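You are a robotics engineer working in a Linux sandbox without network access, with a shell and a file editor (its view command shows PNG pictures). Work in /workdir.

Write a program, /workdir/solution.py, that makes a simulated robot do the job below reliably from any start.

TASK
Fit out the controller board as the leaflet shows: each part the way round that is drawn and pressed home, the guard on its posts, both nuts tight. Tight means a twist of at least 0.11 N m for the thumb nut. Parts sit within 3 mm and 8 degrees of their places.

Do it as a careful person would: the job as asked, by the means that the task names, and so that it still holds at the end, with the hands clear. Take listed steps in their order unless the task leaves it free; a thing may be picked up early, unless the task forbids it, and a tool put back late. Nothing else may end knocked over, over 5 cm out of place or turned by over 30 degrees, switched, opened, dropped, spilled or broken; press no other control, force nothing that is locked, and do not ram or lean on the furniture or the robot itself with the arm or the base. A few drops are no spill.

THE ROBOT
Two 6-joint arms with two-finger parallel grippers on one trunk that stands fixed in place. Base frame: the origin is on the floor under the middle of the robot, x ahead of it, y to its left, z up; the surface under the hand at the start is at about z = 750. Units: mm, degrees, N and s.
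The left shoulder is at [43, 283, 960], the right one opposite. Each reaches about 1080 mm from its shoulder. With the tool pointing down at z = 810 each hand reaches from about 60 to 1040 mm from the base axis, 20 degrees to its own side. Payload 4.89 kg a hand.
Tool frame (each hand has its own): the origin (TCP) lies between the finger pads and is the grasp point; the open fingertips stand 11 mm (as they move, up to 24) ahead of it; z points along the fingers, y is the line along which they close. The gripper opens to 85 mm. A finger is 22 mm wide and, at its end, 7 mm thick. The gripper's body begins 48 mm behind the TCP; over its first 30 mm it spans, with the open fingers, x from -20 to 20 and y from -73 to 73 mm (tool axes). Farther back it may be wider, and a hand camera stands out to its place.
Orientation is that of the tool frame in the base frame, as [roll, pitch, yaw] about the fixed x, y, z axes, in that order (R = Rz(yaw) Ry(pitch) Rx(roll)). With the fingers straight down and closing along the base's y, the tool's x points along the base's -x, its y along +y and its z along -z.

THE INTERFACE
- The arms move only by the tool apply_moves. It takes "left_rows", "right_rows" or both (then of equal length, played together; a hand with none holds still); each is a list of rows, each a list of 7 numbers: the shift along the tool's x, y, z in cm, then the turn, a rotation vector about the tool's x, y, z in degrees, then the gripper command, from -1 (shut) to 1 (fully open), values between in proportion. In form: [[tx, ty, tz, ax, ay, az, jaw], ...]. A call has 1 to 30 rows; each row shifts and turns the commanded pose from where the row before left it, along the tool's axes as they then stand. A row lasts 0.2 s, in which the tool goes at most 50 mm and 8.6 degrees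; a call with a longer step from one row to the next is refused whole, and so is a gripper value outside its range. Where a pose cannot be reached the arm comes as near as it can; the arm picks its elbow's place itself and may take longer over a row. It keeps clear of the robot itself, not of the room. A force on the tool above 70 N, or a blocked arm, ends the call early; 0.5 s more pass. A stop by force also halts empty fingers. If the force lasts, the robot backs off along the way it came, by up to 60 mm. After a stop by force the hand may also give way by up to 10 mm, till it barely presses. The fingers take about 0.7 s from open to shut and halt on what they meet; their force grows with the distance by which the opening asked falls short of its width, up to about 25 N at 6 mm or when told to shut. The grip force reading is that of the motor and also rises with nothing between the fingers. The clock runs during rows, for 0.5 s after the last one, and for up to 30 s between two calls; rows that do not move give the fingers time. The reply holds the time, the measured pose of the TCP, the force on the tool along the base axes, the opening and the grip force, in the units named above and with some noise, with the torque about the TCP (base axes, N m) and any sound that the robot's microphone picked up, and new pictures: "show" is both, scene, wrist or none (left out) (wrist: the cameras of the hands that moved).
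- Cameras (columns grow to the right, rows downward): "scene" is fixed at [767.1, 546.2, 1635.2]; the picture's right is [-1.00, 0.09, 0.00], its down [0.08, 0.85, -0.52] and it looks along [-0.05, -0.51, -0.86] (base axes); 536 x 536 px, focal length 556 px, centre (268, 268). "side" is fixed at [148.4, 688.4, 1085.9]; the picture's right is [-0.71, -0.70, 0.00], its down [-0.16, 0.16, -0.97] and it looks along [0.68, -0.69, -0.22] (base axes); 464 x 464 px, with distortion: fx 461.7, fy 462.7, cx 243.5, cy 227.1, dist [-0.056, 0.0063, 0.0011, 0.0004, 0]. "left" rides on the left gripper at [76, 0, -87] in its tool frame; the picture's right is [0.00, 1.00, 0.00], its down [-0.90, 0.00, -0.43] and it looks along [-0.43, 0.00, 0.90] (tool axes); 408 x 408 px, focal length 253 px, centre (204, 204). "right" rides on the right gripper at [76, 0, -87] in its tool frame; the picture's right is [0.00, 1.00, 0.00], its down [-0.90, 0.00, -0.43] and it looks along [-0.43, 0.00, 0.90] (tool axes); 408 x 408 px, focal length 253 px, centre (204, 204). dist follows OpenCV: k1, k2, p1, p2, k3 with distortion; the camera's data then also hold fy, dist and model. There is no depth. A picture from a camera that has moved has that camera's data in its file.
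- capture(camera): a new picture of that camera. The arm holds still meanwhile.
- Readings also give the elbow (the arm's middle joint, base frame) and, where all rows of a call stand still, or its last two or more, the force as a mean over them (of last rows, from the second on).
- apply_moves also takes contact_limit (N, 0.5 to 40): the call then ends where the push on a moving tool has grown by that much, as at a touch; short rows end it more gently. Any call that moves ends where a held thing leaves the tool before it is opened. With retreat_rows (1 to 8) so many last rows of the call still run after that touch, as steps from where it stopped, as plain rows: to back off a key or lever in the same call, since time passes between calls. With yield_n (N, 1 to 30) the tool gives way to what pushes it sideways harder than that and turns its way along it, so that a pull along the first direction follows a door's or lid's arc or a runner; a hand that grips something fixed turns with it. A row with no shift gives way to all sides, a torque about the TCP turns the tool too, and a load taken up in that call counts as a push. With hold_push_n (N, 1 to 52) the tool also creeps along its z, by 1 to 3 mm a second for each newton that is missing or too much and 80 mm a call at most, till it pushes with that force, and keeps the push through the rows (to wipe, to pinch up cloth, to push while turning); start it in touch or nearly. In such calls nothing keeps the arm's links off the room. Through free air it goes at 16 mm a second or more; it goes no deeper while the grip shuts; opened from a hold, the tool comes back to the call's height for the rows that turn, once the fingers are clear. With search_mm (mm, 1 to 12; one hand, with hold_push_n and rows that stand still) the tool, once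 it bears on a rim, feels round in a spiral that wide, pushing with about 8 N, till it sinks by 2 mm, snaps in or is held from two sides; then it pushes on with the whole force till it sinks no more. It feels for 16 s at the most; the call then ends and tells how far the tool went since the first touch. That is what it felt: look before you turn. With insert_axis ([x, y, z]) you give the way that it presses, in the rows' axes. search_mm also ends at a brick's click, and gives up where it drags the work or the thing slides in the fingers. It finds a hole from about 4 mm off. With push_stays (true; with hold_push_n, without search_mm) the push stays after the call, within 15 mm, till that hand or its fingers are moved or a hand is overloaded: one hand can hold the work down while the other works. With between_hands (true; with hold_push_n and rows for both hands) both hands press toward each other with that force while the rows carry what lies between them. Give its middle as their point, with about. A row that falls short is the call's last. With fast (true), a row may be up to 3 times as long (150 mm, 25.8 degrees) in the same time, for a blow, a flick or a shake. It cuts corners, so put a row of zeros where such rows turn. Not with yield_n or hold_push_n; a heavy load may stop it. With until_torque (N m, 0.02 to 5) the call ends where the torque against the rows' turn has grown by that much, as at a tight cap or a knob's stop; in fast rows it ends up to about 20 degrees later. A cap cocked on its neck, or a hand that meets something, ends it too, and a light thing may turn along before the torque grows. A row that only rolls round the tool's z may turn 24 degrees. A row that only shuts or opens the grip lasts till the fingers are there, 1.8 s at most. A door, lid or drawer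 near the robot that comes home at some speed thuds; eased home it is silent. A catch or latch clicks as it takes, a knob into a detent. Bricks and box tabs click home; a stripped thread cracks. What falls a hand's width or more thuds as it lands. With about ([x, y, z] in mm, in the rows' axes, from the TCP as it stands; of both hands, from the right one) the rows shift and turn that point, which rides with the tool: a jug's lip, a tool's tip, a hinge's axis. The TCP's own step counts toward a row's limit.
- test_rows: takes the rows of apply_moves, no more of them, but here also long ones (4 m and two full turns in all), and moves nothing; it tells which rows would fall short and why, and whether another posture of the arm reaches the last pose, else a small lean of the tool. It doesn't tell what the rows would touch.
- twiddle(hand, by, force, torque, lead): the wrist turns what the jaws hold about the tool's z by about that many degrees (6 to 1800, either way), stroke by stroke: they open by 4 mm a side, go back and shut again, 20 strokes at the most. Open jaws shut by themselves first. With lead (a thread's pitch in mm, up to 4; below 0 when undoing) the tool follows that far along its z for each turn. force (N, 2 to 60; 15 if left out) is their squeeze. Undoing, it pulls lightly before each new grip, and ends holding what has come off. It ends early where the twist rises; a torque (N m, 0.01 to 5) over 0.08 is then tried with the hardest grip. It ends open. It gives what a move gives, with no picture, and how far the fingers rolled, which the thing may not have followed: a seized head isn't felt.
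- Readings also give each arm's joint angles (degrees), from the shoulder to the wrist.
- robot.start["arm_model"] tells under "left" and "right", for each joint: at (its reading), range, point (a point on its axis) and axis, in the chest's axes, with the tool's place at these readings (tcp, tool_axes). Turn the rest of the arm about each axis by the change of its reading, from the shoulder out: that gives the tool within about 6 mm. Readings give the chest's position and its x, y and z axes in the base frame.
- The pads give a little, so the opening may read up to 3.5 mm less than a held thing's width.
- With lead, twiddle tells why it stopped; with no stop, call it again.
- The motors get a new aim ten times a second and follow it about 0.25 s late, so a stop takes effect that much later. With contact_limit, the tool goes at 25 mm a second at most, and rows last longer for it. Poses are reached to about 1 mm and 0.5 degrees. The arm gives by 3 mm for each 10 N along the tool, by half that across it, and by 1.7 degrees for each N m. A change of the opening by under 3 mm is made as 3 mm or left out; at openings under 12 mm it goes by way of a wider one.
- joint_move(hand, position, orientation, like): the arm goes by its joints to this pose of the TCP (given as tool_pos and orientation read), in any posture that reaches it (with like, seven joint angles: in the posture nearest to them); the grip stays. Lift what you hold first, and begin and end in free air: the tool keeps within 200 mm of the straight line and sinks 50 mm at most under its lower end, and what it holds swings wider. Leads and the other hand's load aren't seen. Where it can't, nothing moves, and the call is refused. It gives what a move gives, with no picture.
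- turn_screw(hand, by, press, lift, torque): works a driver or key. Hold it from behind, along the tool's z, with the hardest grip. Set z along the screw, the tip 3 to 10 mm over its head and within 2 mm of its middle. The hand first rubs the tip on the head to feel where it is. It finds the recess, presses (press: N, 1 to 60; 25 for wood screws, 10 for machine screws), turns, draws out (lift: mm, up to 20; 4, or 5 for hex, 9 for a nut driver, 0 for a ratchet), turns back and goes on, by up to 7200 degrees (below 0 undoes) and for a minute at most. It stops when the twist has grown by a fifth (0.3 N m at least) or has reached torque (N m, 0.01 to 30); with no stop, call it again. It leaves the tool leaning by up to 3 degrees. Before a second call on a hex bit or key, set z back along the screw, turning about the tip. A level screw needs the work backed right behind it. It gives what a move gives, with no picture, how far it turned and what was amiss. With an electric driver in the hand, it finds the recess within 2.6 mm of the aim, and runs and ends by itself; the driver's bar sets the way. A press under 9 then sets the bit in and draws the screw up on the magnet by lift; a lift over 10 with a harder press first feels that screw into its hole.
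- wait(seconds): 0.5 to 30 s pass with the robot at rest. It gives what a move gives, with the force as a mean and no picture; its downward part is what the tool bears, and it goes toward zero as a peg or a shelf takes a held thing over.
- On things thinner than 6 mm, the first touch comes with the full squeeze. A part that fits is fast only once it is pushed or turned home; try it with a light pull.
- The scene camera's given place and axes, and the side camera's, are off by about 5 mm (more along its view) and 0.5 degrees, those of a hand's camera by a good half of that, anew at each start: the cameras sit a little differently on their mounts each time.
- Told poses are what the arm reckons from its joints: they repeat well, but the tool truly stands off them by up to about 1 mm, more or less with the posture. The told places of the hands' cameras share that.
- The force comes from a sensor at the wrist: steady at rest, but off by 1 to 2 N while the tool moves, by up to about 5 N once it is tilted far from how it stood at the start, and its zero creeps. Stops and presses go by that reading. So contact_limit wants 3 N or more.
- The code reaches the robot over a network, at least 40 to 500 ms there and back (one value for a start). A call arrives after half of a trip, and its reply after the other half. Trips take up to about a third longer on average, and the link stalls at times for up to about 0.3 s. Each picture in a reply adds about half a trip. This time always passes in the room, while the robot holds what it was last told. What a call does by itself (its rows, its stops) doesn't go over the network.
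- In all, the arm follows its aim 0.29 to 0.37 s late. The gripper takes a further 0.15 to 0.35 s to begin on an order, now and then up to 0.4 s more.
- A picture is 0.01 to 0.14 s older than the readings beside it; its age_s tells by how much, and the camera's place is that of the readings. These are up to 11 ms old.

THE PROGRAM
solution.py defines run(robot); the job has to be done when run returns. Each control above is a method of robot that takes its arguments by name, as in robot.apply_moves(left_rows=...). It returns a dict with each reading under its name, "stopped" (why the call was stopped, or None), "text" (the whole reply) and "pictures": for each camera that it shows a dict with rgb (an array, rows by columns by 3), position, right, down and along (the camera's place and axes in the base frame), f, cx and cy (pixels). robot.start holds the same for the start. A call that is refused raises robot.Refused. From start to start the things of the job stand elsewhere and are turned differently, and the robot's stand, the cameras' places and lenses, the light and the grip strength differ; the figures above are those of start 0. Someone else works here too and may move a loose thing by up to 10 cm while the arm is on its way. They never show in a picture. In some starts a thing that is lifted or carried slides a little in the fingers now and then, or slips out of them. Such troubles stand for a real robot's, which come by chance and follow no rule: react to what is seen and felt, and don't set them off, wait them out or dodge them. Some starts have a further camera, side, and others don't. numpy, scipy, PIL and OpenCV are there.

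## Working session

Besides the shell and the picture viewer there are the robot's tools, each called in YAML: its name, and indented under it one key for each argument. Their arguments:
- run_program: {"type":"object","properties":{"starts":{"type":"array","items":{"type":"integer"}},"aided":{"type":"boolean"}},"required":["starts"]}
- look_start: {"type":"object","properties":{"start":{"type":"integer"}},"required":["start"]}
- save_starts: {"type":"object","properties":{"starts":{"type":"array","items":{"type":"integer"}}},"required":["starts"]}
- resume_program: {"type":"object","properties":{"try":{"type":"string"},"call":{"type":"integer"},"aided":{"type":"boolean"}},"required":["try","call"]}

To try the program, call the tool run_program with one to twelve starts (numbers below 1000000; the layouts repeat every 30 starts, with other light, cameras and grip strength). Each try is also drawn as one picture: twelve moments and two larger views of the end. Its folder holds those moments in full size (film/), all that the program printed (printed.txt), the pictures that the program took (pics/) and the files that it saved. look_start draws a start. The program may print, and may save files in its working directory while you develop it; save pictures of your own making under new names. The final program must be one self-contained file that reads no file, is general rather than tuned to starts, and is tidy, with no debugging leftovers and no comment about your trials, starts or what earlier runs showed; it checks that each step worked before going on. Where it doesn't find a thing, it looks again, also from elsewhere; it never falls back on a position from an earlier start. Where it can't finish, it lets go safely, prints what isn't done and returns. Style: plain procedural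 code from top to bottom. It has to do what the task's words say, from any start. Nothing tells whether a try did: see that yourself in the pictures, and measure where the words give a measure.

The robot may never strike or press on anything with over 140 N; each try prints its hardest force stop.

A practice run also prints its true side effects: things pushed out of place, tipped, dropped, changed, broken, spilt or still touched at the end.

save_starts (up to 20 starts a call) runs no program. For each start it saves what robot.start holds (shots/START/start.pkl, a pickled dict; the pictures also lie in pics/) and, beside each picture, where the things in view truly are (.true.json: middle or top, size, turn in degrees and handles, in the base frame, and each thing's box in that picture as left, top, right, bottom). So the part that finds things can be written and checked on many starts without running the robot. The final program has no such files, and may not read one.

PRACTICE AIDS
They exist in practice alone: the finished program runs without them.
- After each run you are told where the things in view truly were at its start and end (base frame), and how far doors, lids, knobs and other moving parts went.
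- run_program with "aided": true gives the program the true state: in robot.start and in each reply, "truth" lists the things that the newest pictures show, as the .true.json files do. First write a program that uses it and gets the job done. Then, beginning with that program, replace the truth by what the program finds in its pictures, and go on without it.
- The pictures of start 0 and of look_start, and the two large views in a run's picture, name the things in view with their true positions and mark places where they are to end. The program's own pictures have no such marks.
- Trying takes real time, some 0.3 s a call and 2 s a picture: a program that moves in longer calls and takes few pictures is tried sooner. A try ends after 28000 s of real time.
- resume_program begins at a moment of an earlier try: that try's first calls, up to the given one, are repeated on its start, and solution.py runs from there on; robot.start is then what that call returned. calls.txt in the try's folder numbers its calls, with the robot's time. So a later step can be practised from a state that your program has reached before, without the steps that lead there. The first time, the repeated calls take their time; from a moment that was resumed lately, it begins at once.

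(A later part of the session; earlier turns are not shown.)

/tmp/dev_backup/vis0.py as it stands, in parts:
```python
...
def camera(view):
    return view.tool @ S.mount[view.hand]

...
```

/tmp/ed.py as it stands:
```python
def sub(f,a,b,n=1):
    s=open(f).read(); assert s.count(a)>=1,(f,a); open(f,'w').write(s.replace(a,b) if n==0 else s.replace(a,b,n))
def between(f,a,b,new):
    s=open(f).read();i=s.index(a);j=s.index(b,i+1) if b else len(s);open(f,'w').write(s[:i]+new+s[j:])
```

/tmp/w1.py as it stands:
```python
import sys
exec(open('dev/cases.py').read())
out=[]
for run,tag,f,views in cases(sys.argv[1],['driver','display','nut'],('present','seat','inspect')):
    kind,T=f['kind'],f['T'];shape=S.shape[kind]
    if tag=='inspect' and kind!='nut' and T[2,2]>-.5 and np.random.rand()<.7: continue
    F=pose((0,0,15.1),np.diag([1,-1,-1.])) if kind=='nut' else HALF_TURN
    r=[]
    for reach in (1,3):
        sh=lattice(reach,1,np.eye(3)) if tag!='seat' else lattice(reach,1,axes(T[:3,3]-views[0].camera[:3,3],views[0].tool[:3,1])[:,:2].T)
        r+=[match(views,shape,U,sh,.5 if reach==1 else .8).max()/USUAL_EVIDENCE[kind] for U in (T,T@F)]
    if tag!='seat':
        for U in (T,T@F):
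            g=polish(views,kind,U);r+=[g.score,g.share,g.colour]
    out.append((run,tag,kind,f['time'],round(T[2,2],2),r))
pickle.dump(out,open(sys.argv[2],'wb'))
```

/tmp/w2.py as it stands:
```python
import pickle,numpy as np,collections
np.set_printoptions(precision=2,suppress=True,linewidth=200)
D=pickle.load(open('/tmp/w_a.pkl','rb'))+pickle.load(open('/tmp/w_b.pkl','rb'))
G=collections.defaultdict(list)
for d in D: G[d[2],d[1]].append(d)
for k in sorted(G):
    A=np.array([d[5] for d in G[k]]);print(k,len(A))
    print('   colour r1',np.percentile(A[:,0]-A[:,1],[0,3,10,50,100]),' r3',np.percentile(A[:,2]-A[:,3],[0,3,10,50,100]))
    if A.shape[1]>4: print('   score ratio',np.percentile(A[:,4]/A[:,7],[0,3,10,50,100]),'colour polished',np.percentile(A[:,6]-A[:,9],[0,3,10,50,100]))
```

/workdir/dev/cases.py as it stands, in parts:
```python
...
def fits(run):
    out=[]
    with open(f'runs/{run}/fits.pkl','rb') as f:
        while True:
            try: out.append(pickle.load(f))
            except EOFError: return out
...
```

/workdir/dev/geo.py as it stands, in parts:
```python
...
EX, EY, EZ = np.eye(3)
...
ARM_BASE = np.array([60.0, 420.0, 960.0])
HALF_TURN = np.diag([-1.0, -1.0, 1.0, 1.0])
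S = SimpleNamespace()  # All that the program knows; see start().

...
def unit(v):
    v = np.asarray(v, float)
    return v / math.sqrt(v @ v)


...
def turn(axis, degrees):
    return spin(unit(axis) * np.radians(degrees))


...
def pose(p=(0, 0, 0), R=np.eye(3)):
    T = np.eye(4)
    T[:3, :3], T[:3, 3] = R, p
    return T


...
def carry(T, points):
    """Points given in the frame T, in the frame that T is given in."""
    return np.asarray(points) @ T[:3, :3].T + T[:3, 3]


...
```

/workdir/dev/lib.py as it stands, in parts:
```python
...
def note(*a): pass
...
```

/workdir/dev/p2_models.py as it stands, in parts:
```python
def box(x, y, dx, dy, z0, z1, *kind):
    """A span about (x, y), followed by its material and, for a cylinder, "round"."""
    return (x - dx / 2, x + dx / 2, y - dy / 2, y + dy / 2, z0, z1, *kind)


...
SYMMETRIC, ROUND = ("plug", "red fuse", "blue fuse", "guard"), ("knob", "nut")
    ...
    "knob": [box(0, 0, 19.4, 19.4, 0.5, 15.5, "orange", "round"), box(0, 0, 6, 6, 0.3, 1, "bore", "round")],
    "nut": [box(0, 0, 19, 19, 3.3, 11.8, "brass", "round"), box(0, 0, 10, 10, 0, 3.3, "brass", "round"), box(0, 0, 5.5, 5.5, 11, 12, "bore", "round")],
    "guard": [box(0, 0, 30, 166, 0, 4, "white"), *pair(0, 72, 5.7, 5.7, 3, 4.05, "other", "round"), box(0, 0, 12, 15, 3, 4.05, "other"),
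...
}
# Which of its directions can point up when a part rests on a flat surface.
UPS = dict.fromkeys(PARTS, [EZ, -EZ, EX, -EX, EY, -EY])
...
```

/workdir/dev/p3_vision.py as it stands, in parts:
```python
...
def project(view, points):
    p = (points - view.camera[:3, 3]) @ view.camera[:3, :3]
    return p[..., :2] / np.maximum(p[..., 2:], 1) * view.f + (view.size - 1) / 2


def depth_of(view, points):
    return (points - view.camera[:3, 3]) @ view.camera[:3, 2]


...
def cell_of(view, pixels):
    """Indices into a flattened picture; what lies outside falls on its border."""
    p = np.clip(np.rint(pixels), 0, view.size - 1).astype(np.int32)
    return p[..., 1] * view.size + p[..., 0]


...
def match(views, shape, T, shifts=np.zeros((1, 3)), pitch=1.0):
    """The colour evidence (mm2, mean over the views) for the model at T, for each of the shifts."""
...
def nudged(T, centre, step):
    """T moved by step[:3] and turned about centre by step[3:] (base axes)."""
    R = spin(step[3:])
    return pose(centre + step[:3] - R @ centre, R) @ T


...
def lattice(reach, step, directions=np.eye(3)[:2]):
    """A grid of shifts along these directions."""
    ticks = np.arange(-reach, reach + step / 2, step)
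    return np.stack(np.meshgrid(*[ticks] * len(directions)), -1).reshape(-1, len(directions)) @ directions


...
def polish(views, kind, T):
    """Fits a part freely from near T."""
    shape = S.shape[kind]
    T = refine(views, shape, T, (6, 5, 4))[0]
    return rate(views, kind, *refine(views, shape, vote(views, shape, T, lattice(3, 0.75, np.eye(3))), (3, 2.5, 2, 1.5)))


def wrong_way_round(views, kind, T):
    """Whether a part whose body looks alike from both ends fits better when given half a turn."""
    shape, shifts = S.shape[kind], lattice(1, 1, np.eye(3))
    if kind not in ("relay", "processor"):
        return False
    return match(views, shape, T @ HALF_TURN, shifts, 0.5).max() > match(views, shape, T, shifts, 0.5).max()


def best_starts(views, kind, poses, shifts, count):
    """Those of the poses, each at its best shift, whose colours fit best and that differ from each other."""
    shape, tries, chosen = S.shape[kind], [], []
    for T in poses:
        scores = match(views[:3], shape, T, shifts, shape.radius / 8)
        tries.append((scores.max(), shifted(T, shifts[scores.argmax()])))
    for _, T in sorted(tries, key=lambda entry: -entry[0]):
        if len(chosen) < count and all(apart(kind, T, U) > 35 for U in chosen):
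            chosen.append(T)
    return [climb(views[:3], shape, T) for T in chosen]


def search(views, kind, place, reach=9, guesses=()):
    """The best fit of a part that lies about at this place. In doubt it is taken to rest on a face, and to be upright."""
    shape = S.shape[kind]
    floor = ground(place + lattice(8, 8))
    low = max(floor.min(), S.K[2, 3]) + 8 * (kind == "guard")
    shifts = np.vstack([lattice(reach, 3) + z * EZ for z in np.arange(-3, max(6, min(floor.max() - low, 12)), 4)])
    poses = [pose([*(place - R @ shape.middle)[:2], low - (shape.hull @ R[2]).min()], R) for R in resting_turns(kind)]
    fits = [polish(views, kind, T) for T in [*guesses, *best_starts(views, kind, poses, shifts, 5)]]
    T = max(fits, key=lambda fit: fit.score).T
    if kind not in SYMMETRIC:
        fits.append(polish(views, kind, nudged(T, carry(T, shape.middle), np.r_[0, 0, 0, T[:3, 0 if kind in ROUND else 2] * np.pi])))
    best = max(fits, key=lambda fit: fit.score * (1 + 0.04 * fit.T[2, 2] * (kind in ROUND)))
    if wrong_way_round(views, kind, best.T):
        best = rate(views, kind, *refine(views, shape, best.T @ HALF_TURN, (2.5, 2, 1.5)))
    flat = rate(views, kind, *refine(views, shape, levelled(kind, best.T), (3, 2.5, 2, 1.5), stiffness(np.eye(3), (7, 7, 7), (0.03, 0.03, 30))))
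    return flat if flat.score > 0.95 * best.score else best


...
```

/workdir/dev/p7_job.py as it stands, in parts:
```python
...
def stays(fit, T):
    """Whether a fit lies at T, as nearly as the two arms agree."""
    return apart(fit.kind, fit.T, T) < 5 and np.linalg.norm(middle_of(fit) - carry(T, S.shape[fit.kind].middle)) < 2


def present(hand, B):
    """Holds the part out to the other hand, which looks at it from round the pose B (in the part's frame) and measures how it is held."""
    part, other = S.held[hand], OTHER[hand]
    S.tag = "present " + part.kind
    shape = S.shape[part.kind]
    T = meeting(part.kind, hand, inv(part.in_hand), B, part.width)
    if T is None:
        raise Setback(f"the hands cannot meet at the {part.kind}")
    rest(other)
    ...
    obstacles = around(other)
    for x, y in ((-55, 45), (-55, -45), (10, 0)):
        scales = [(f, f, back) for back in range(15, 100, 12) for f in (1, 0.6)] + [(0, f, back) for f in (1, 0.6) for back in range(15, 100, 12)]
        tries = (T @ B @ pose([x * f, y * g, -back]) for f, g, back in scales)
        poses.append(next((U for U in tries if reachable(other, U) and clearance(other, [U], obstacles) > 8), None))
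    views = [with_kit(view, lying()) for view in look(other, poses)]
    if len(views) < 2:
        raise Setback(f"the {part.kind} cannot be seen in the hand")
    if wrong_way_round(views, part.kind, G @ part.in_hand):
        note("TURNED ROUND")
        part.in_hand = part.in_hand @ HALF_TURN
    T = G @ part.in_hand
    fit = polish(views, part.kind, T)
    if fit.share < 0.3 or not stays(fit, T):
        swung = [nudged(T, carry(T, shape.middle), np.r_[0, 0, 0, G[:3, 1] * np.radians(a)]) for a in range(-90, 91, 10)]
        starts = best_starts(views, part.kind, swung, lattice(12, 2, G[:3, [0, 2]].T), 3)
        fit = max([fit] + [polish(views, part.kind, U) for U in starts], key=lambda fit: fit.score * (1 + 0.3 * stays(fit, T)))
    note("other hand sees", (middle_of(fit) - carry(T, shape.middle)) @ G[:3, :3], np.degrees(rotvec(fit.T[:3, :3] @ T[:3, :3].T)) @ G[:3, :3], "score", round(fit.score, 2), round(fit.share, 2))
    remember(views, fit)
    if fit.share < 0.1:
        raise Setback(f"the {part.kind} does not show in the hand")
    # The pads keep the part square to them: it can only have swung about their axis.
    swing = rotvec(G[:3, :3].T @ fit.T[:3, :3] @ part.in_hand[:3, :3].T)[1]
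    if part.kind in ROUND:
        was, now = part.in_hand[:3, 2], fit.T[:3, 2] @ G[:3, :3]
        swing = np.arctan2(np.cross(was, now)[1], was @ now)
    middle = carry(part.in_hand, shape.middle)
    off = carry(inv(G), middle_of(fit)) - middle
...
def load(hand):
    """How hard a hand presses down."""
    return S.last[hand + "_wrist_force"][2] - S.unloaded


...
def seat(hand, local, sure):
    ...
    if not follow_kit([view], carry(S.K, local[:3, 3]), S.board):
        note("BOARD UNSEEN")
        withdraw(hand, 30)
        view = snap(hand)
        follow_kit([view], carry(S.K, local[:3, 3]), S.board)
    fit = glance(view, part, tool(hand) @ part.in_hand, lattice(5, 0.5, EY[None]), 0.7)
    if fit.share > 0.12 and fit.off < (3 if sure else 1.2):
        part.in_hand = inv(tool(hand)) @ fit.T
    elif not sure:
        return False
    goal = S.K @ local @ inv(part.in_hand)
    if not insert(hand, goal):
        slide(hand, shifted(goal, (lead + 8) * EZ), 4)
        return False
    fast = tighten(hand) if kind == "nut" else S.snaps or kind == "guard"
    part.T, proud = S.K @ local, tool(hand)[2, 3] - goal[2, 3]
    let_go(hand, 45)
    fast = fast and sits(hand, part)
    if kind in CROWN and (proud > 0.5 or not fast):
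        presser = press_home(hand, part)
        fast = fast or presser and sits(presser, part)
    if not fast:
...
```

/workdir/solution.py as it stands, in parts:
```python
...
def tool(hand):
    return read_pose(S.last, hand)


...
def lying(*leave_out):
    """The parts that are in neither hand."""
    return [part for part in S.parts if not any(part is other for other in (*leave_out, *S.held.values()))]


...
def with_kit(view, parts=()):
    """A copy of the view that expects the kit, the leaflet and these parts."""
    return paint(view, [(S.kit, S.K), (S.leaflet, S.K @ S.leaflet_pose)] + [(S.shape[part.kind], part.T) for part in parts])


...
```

View /tmp/a.png

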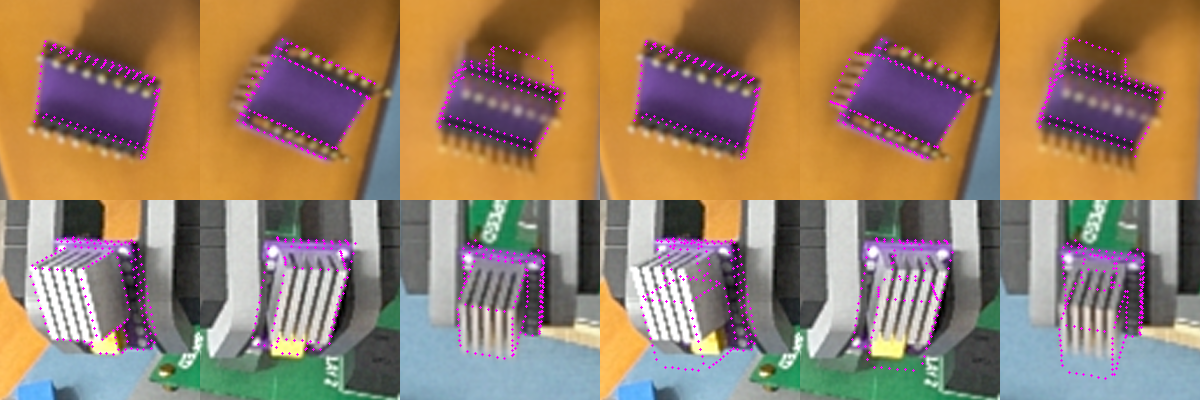

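```bash
cd /workdir; export OMP_NUM_THREADS=1; python3 - <<'EOF'
import re,glob,collections
n=collections.defaultdict(list)
for f in sorted(glob.glob('runs/01[2-8]_*/log.txt')):
    for l in open(f):
        m=re.search(r"inspect (.*?) (left|right) .* tilt ([\d.]+) score ([\d.]+) .*\('(.*?)', \[(.*?)\], (.*?), (.*?)\)",l)
        if m and float(m[4])>.45 and m[8]!='None' and (m[1] in('nut','knob') and float(m[8])>45 or float(m[8])>140): n[m[1]].append((f[5:-8],l.split()[0],m[8],m[4]))
for k in n: print(k,n[k])
EOF
sed -i "s/\['driver','display','nut'\],('present','seat','inspect')/sys.argv[3].split(','),sys.argv[4].split(',')/" /tmp/w1.py; (python /tmp/w1.py '01[67]_start[67]*' /tmp/w_a.pkl relay,processor present,seat > /tmp/w_a.txt 2>&1 &);  python /tmp/w1.py '01[58]_*' /tmp/w_b.pkl relay,processor present,seat; sleep 5; python /tmp/w2.py
```

```text
driver [('012_start0', '628.0', '180', '0.71'), ('012_start0', '679.8', '180', '0.79'), ('012_start0', '730.9', '180', '0.63'), ('012_start0', '775.6', '180', '0.74'), ('012_start0', '828.9', '180', '0.83'), ('012_start0', '876.0', '180', '0.67'), ('012_start0', '917.8', '180', '0.8'), ('012_start0', '967.0', '180', '0.76'), ('012_start0', '1016.4', '180', '0.68'), ('012_start0', '1057.2', '180', '0.73'), ('013_start11', '336.2', '180', '0.76'), ('017_start71', '312.2', '180', '0.73')]
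processor [('013_start10', '545.5', '180', '1.01'), ('014_start49', '253.1', '180', '1.07'), ('014_start52', '248.7', '180', '0.93'), ('015_start33', '256.3', '180', '1.11'), ('016_start79', '436.4', '180', '0.92'), ('016_start82', '475.8', '180', '1.0'), ('017_start63', '478.8', '180', '1.08'), ('017_start70', '495.2', '180', '0.89'), ('018_start93', '689.9', '180', '1.04'), ('018_start93', '776.6', '180', '1.07')]
blue fuse [('013_start7', '1287.9', '180', '0.86'), ('013_start7', '1367.3', '180', '0.73')]
nut [('017_start65', '1712.0', '90', '0.65')]
knob [('017_start68', '1271.2', '46', '0.77'), ('018_start87', '1385.5', '46', '0.71')]
red fuse [('017_start69', '1039.8', '180', '0.61')]
('display', 'inspect') 7
   colour r1 [0.36 0.37 0.4  0.45 0.46]  r3 [0.36 0.37 0.39 0.45 0.46]
   score ratio [1.39 1.39 1.4  1.63 1.87] colour polished [0.35 0.36 0.39 0.44 0.45]
('display', 'seat') 18
   colour r1 [0.12 0.14 0.19 0.33 0.41]  r3 [0.1  0.12 0.17 0.32 0.4 ]
('driver', 'inspect') 21
   colour r1 [0.   0.07 0.2  0.31 0.46]  r3 [0.   0.07 0.2  0.3  0.42]
   score ratio [1.06 1.2  1.29 1.45 1.64] colour polished [0.04 0.09 0.2  0.36 0.49]
('driver', 'present') 55
   colour r1 [0.04 0.1  0.17 0.26 0.37]  r3 [0.04 0.08 0.16 0.24 0.34]
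   score ratio [ 1.3   1.41  1.56  1.89 17.01] colour polished [0.06 0.13 0.19 0.3  0.52]
('driver', 'seat') 57
   colour r1 [0.14 0.15 0.17 0.22 0.32]  r3 [0.11 0.15 0.16 0.22 0.3 ]
('nut', 'inspect') 40
   colour r1 [0.04 0.05 0.07 0.1  0.13]  r3 [0.04 0.05 0.07 0.1  0.13]
   score ratio [1.1  1.12 1.14 1.21 1.42] colour polished [0.04 0.05 0.07 0.11 0.14]
('nut', 'present') 1
   colour r1 [0.07 0.07 0.07 0.07 0.07]  r3 [0.05 0.05 0.05 0.05 0.05]
   score ratio [1.7 1.7 1.7 1.7 1.7] colour polished [0.12 0.12 0.12 0.12 0.12]
('nut', 'seat') 37
   colour r1 [-0.03  0.02  0.02  0.05  0.1 ]  r3 [-0.02  0.02  0.03  0.05  0.1 ]
('processor', 'present') 3
   colour r1 [0.07 0.11 0.19 0.69 0.83]  r3 [0.06 0.1  0.17 0.62 0.66]
   score ratio [1.13 1.17 1.27 1.84 2.  ] colour polished [0.07 0.11 0.21 0.77 0.91]
('processor', 'seat') 12
   colour r1 [0.4  0.47 0.61 0.75 0.88]  r3 [0.41 0.46 0.57 0.72 0.87]
('relay', 'present') 26
   colour r1 [0.04 0.07 0.2  0.3  0.41]  r3 [0.04 0.07 0.2  0.28 0.41]
   score ratio [0.99 1.09 1.68 2.05 3.25] colour polished [0.03 0.06 0.2  0.31 0.42]
('relay', 'seat') 26
   colour r1 [0.06 0.14 0.17 0.22 0.29]  r3 [0.05 0.11 0.15 0.18 0.22]
```

```bash
cd /workdir; cat /tmp/w_a.txt; pgrep -f w1.py; sleep 20; python /tmp/w2.py; python3 - <<'EOF'
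import json,glob,collections
fs=sorted(glob.glob('shots/*/pics/*scene*.true.json') or glob.glob('shots/*/**/*.true.json',recursive=True))
print(len(fs),fs[:2])
n=collections.defaultdict(dict)
for f in fs:
    d=json.load(open(f)); d=d.get('things',d) if isinstance(d,dict) else d
    for t in d:
        if 'centre' in t: n[t['name']][(int(f.split('/')[1].replace('start',''))%30,tuple(round(c/10) for c in t['centre']))]=t.get('tilt')
for k in n: print(k,sorted(collections.Counter(round((v or 0)/10)*10 for v in n[k].values()).items()))
EOF
```

```text
9479
('processor', 'present') 9
   colour r1 [0.03 0.04 0.04 0.69 0.96]  r3 [0.03 0.03 0.04 0.62 0.85]
   score ratio [1.08 1.09 1.11 2.   5.12] colour polished [0.02 0.03 0.03 0.77 1.05]
('processor', 'seat') 26
   colour r1 [0.4  0.5  0.65 0.75 0.92]  r3 [0.41 0.49 0.55 0.73 0.92]
('relay', 'present') 65
   colour r1 [0.03 0.08 0.17 0.31 0.41]  r3 [0.03 0.08 0.16 0.29 0.41]
   score ratio [0.99 1.12 1.62 1.99 6.7 ] colour polished [0.03 0.07 0.16 0.32 0.42]
('relay', 'seat') 63
   colour r1 [0.06 0.09 0.17 0.22 0.3 ]  r3 [0.05 0.07 0.13 0.18 0.25]
30 ['shots/0/pics/000_scene.true.json', 'shots/1/pics/000_scene.true.json']
driver guard [(0, 30)]
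processor module [(0, 13), (10, 10), (20, 3), (180, 4)]
display module [(0, 11), (10, 10), (20, 2), (30, 7)]
driver module [(0, 2), (80, 5), (90, 2), (100, 75), (110, 1), (120, 4), (180, 1)]
terminal plug [(0, 2), (70, 2), (80, 5), (90, 73), (100, 8)]
red fuse [(80, 1), (90, 28), (100, 1)]
blue fuse [(90, 29), (100, 1)]
relay [(0, 1), (80, 2), (90, 48), (100, 9)]
speed knob [(0, 24), (10, 1), (20, 5)]
thumb nut [(0, 52), (20, 1), (30, 4), (40, 3)]
```

```bash
cd /workdir/dev; export OMP_NUM_THREADS=1; cp -r /workdir/dev /tmp/dev_v2; cp ../solution.py /tmp/final_v2.py; cat > /tmp/e4.py <<'EOF'
exec(open('/tmp/ed.py').read())
sub('geo.py','HALF_TURN = np.diag([-1.0, -1.0, 1.0, 1.0])\n','')
sub('p2_models.py','''# Which of its directions can point up''','''# The half turn that leaves a part's body where it is and swaps its two ends.
FLIP = dict.fromkeys(("driver", "display", "processor", "relay"), pose(R=turn(EZ, 180)))
FLIP.update(knob=pose(16 * EZ, turn(EX, 180)), nut=pose(15.1 * EZ, turn(EX, 180)))
# Which of its directions can point up''')
sub('p2_models.py','''box(0, 0, 10, 10, 0, 3.3, "brass", "round"), box(0, 0, 5.5, 5.5, 11, 12, "bore", "round")],''','''box(0, 0, 10, 10, 0.05, 3.3, "brass", "round"), box(0, 0, 5.5, 5.5, 0, 12, "bore", "round")],''')
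between('p3_vision.py','def wrong_way_round','def best_starts','''def bore_on_top(views, T):
    """Whether the knob's bore, a dark spot in a plain face, shows in its top or is missing from its foot."""
    face, verdict = lattice(7, 0.5), 0
    radius = np.linalg.norm(face, axis=1)
    for view in views:
        for z, up in ((15.5, 1), (0.5, -1)):
            points = carry(T, face + z * EZ)
            cells, facing = cell_of(view, project(view, points)), up * T[:3, 2] @ unit(view.camera[:3, 3] - points.mean(0))
            if facing > 0.2 and (view.depth[cells] > depth_of(view, points) - 1.5)[radius < 3].all():
                level = np.log(view.rgb.reshape(-1, 3)[cells, 0] + 14.0)
                dark = np.percentile(level[np.abs(radius - 6.2) < 0.8], 25) - np.percentile(level[radius < 2.6], 20)
                verdict += up * facing * np.sign(dark - 0.3)
    return verdict > 0


def wrong_way_round(views, kind, T):
    """Whether the marks on a part say that its ends are the other way round than at T."""
    if kind == "knob":
        return bore_on_top(views, T)
    if kind == "nut" or kind in SYMMETRIC:
        return False
    as_it_is, flipped = [match(views, S.shape[kind], U, lattice(1, 1, np.eye(3)), 0.5).max() for U in (T, T @ FLIP[kind])]
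    return flipped > as_it_is


''')
sub('p3_vision.py','''        fits.append(polish(views, kind, nudged(T, carry(T, shape.middle), np.r_[0, 0, 0, T[:3, 0 if kind in ROUND else 2] * np.pi])))
''','''        fits.append(polish(views, kind, T @ FLIP[kind]))
''')
sub('p3_vision.py','best.T @ HALF_TURN','best.T @ FLIP[kind]')
f='p7_job.py'
sub(f,'''def present(hand, B):''','''def fit_held(views, kind, T, G):
    """The best fit of a part that the hand at G should hold at T. It may have slid, or swung about the pads' axis."""
    fit = polish(views, kind, T)
    if fit.share < 0.3 or not stays(fit, T):
        swung = [nudged(T, carry(T, S.shape[kind].middle), np.r_[0, 0, 0, G[:3, 1] * np.radians(a)]) for a in range(-90, 91, 10)]
        starts = best_starts(views, kind, swung, lattice(12, 2, G[:3, [0, 2]].T), 3)
        fit = max([fit] + [polish(views, kind, U) for U in starts], key=lambda fit: fit.score * (1 + 0.3 * stays(fit, T)))
    fit.contrary = wrong_way_round(views, kind, fit.T)
    fit.merit = fit.score * (1 + 0.3 * stays(fit, T)) * (1 - 0.5 * fit.contrary)
    return fit


def present(hand, B):''')
between(f,'''    if wrong_way_round(views, part.kind, G @ part.in_hand):''','''    note("other hand sees"''','''    T = G @ part.in_hand
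    fit = fit_held(views, part.kind, T, G)
    if fit.contrary or wrong_way_round(views, part.kind, T):
        flipped = fit_held(views, part.kind, T @ FLIP[part.kind], G)
        note("DOUBT", round(fit.merit, 2), round(flipped.merit, 2), fit.contrary, flipped.contrary)
        if flipped.merit > fit.merit:
            note("TURNED ROUND")
            fit, T, part.in_hand = flipped, T @ FLIP[part.kind], part.in_hand @ FLIP[part.kind]
''')
sub(f,'''    elif not sure:
        return False
''','''    elif not sure:
        return False
    if wrong_way_round([with_kit(view, lying())], kind, tool(hand) @ part.in_hand):
        note("OWN CAMERA: TURNED")
        return False
''')
EOF
python /tmp/e4.py; grep -n "HALF_TURN" *.py | grep -E "^(p[2-8]|geo)"; cd ..; grep -h -B1 " leaflet" runs/01[78]*/log.txt | grep " kit " | head
```

```text
(no output)
```

```bash
cd /workdir; ls dev; wc -l dev/*.py solution.py; cmp solution.py /tmp/final_v2.py && echo same; diff -r dev /tmp/dev_v2 -x __pycache__ | head -400
```

```text
avg.py
ba.py
base.py
boot.py
build.sh
bv.py
bv2.py
cal.py
cases.py
cmp.py
cmp2.py
collect.py
crops.py
det.py
det2.py
drop.py
em.py
em3.py
final.py
fitkit.py
fitparts.py
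fv.py
geo.py
hooks.py
ins2.py
kit0.py
km.py
learn.py
learn2.py
learn3.py
learn4.py
lib.py
mont.py
mounts007.pkl
mounts007_old.pkl
ortho.py
p2_models.py
p3_vision.py
p4_motion.py
p5_find.py
p6_plan.py
p7_job.py
p8_run.py
pix.pkl
pix2.pkl
pix3_0.pkl
pix3_1.pkl
pl.py
pl2.py
poses007.pkl
r_data.py
r_full.py
r_mot.py
r_survey.py
r_test.py
sim.py
sv.py
swatch.py
swatch_new.py
swatch_old.py
t1.py
t2.py
t3.py
undef.py
vis0.py
wb.py
    25 dev/avg.py
    35 dev/ba.py
    71 dev/base.py
    20 dev/boot.py
    14 dev/bv.py
    10 dev/bv2.py
    10 dev/cal.py
    39 dev/cases.py
    15 dev/cmp.py
    14 dev/cmp2.py
    34 dev/collect.py
    28 dev/crops.py
     8 dev/det.py
    10 dev/det2.py
    37 dev/drop.py
    46 dev/em.py
    40 dev/em3.py
    15 dev/final.py
    52 dev/fitkit.py
    38 dev/fitparts.py
    18 dev/fv.py
   184 dev/geo.py
    46 dev/hooks.py
    30 dev/ins2.py
    14 dev/kit0.py
    16 dev/km.py
    18 dev/learn.py
    18 dev/learn2.py
    27 dev/learn3.py
    23 dev/learn4.py
    30 dev/lib.py
    10 dev/mont.py
    29 dev/ortho.py
    86 dev/p2_models.py
   574 dev/p3_vision.py
   203 dev/p4_motion.py
   163 dev/p5_find.py
   289 dev/p6_plan.py
   453 dev/p7_job.py
    26 dev/p8_run.py
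    21 dev/pl.py
    18 dev/pl2.py
    17 dev/r_data.py
    24 dev/r_full.py
    31 dev/r_mot.py
    12 dev/r_survey.py
     8 dev/r_test.py
    90 dev/sim.py
    13 dev/sv.py
    26 dev/swatch.py
    22 dev/swatch_new.py
    22 dev/swatch_old.py
     9 dev/t1.py
    10 dev/t2.py
    14 dev/t3.py
    21 dev/undef.py
   165 dev/vis0.py
    13 dev/wb.py
  1956 solution.py
  5310 total
same
diff -r -x __pycache__ dev/geo.py /tmp/dev_v2/geo.py
14a15
> HALF_TURN = np.diag([-1.0, -1.0, 1.0, 1.0])
diff -r -x __pycache__ dev/p2_models.py /tmp/dev_v2/p2_models.py
28c28
<     "nut": [box(0, 0, 19, 19, 3.3, 11.8, "brass", "round"), box(0, 0, 10, 10, 0.05, 3.3, "brass", "round"), box(0, 0, 5.5, 5.5, 0, 12, "bore", "round")],
---
>     "nut": [box(0, 0, 19, 19, 3.3, 11.8, "brass", "round"), box(0, 0, 10, 10, 0, 3.3, "brass", "round"), box(0, 0, 5.5, 5.5, 11, 12, "bore", "round")],
32,34d31
< # The half turn that leaves a part's body where it is and swaps its two ends.
< FLIP = dict.fromkeys(("driver", "display", "processor", "relay"), pose(R=turn(EZ, 180)))
< FLIP.update(knob=pose(16 * EZ, turn(EX, 180)), nut=pose(15.1 * EZ, turn(EX, 180)))
diff -r -x __pycache__ dev/p3_vision.py /tmp/dev_v2/p3_vision.py
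444,458d443
< def bore_on_top(views, T):
<     """Whether the knob's bore, a dark spot in a plain face, shows in its top or is missing from its foot."""
<     face, verdict = lattice(7, 0.5), 0
<     radius = np.linalg.norm(face, axis=1)
<     for view in views:
<         for z, up in ((15.5, 1), (0.5, -1)):
<             points = carry(T, face + z * EZ)
<             cells, facing = cell_of(view, project(view, points)), up * T[:3, 2] @ unit(view.camera[:3, 3] - points.mean(0))
<             if facing > 0.2 and (view.depth[cells] > depth_of(view, points) - 1.5)[radius < 3].all():
<                 level = np.log(view.rgb.reshape(-1, 3)[cells, 0] + 14.0)
<                 dark = np.percentile(level[np.abs(radius - 6.2) < 0.8], 25) - np.percentile(level[radius < 2.6], 20)
<                 verdict += up * facing * np.sign(dark - 0.3)
<     return verdict > 0
< 
< 
460,463c445,447
<     """Whether the marks on a part say that its ends are the other way round than at T."""
<     if kind == "knob":
<         return bore_on_top(views, T)
<     if kind == "nut" or kind in SYMMETRIC:
---
>     """Whether a part whose body looks alike from both ends fits better when given half a turn."""
>     shape, shifts = S.shape[kind], lattice(1, 1, np.eye(3))
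>     if kind not in ("relay", "processor"):
465,466c449
<     as_it_is, flipped = [match(views, S.shape[kind], U, lattice(1, 1, np.eye(3)), 0.5).max() for U in (T, T @ FLIP[kind])]
<     return flipped > as_it_is
---
>     return match(views, shape, T @ HALF_TURN, shifts, 0.5).max() > match(views, shape, T, shifts, 0.5).max()
491c474
<         fits.append(polish(views, kind, T @ FLIP[kind]))
---
>         fits.append(polish(views, kind, nudged(T, carry(T, shape.middle), np.r_[0, 0, 0, T[:3, 0 if kind in ROUND else 2] * np.pi])))
494c477
<         best = rate(views, kind, *refine(views, shape, best.T @ FLIP[kind], (2.5, 2, 1.5)))
---
>         best = rate(views, kind, *refine(views, shape, best.T @ HALF_TURN, (2.5, 2, 1.5)))
diff -r -x __pycache__ dev/p7_job.py /tmp/dev_v2/p7_job.py
55,66d54
< def fit_held(views, kind, T, G):
<     """The best fit of a part that the hand at G should hold at T. It may have slid, or swung about the pads' axis."""
<     fit = polish(views, kind, T)
<     if fit.share < 0.3 or not stays(fit, T):
<         swung = [nudged(T, carry(T, S.shape[kind].middle), np.r_[0, 0, 0, G[:3, 1] * np.radians(a)]) for a in range(-90, 91, 10)]
<         starts = best_starts(views, kind, swung, lattice(12, 2, G[:3, [0, 2]].T), 3)
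<         fit = max([fit] + [polish(views, kind, U) for U in starts], key=lambda fit: fit.score * (1 + 0.3 * stays(fit, T)))
<     fit.contrary = wrong_way_round(views, kind, fit.T)
<     fit.merit = fit.score * (1 + 0.3 * stays(fit, T)) * (1 - 0.5 * fit.contrary)
<     return fit
< 
< 
86a75,77
>     if wrong_way_round(views, part.kind, G @ part.in_hand):
>         note("TURNED ROUND")
>         part.in_hand = part.in_hand @ HALF_TURN
88,94c79,83
<     fit = fit_held(views, part.kind, T, G)
<     if fit.contrary or wrong_way_round(views, part.kind, T):
<         flipped = fit_held(views, part.kind, T @ FLIP[part.kind], G)
<         note("DOUBT", round(fit.merit, 2), round(flipped.merit, 2), fit.contrary, flipped.contrary)
<         if flipped.merit > fit.merit:
<             note("TURNED ROUND")
<             fit, T, part.in_hand = flipped, T @ FLIP[part.kind], part.in_hand @ FLIP[part.kind]
---
>     fit = polish(views, part.kind, T)
>     if fit.share < 0.3 or not stays(fit, T):
>         swung = [nudged(T, carry(T, shape.middle), np.r_[0, 0, 0, G[:3, 1] * np.radians(a)]) for a in range(-90, 91, 10)]
>         starts = best_starts(views, part.kind, swung, lattice(12, 2, G[:3, [0, 2]].T), 3)
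>         fit = max([fit] + [polish(views, part.kind, U) for U in starts], key=lambda fit: fit.score * (1 + 0.3 * stays(fit, T)))
268,270d256
<         return False
<     if wrong_way_round([with_kit(view, lying())], kind, tool(hand) @ part.in_hand):
<         note("OWN CAMERA: TURNED")
```

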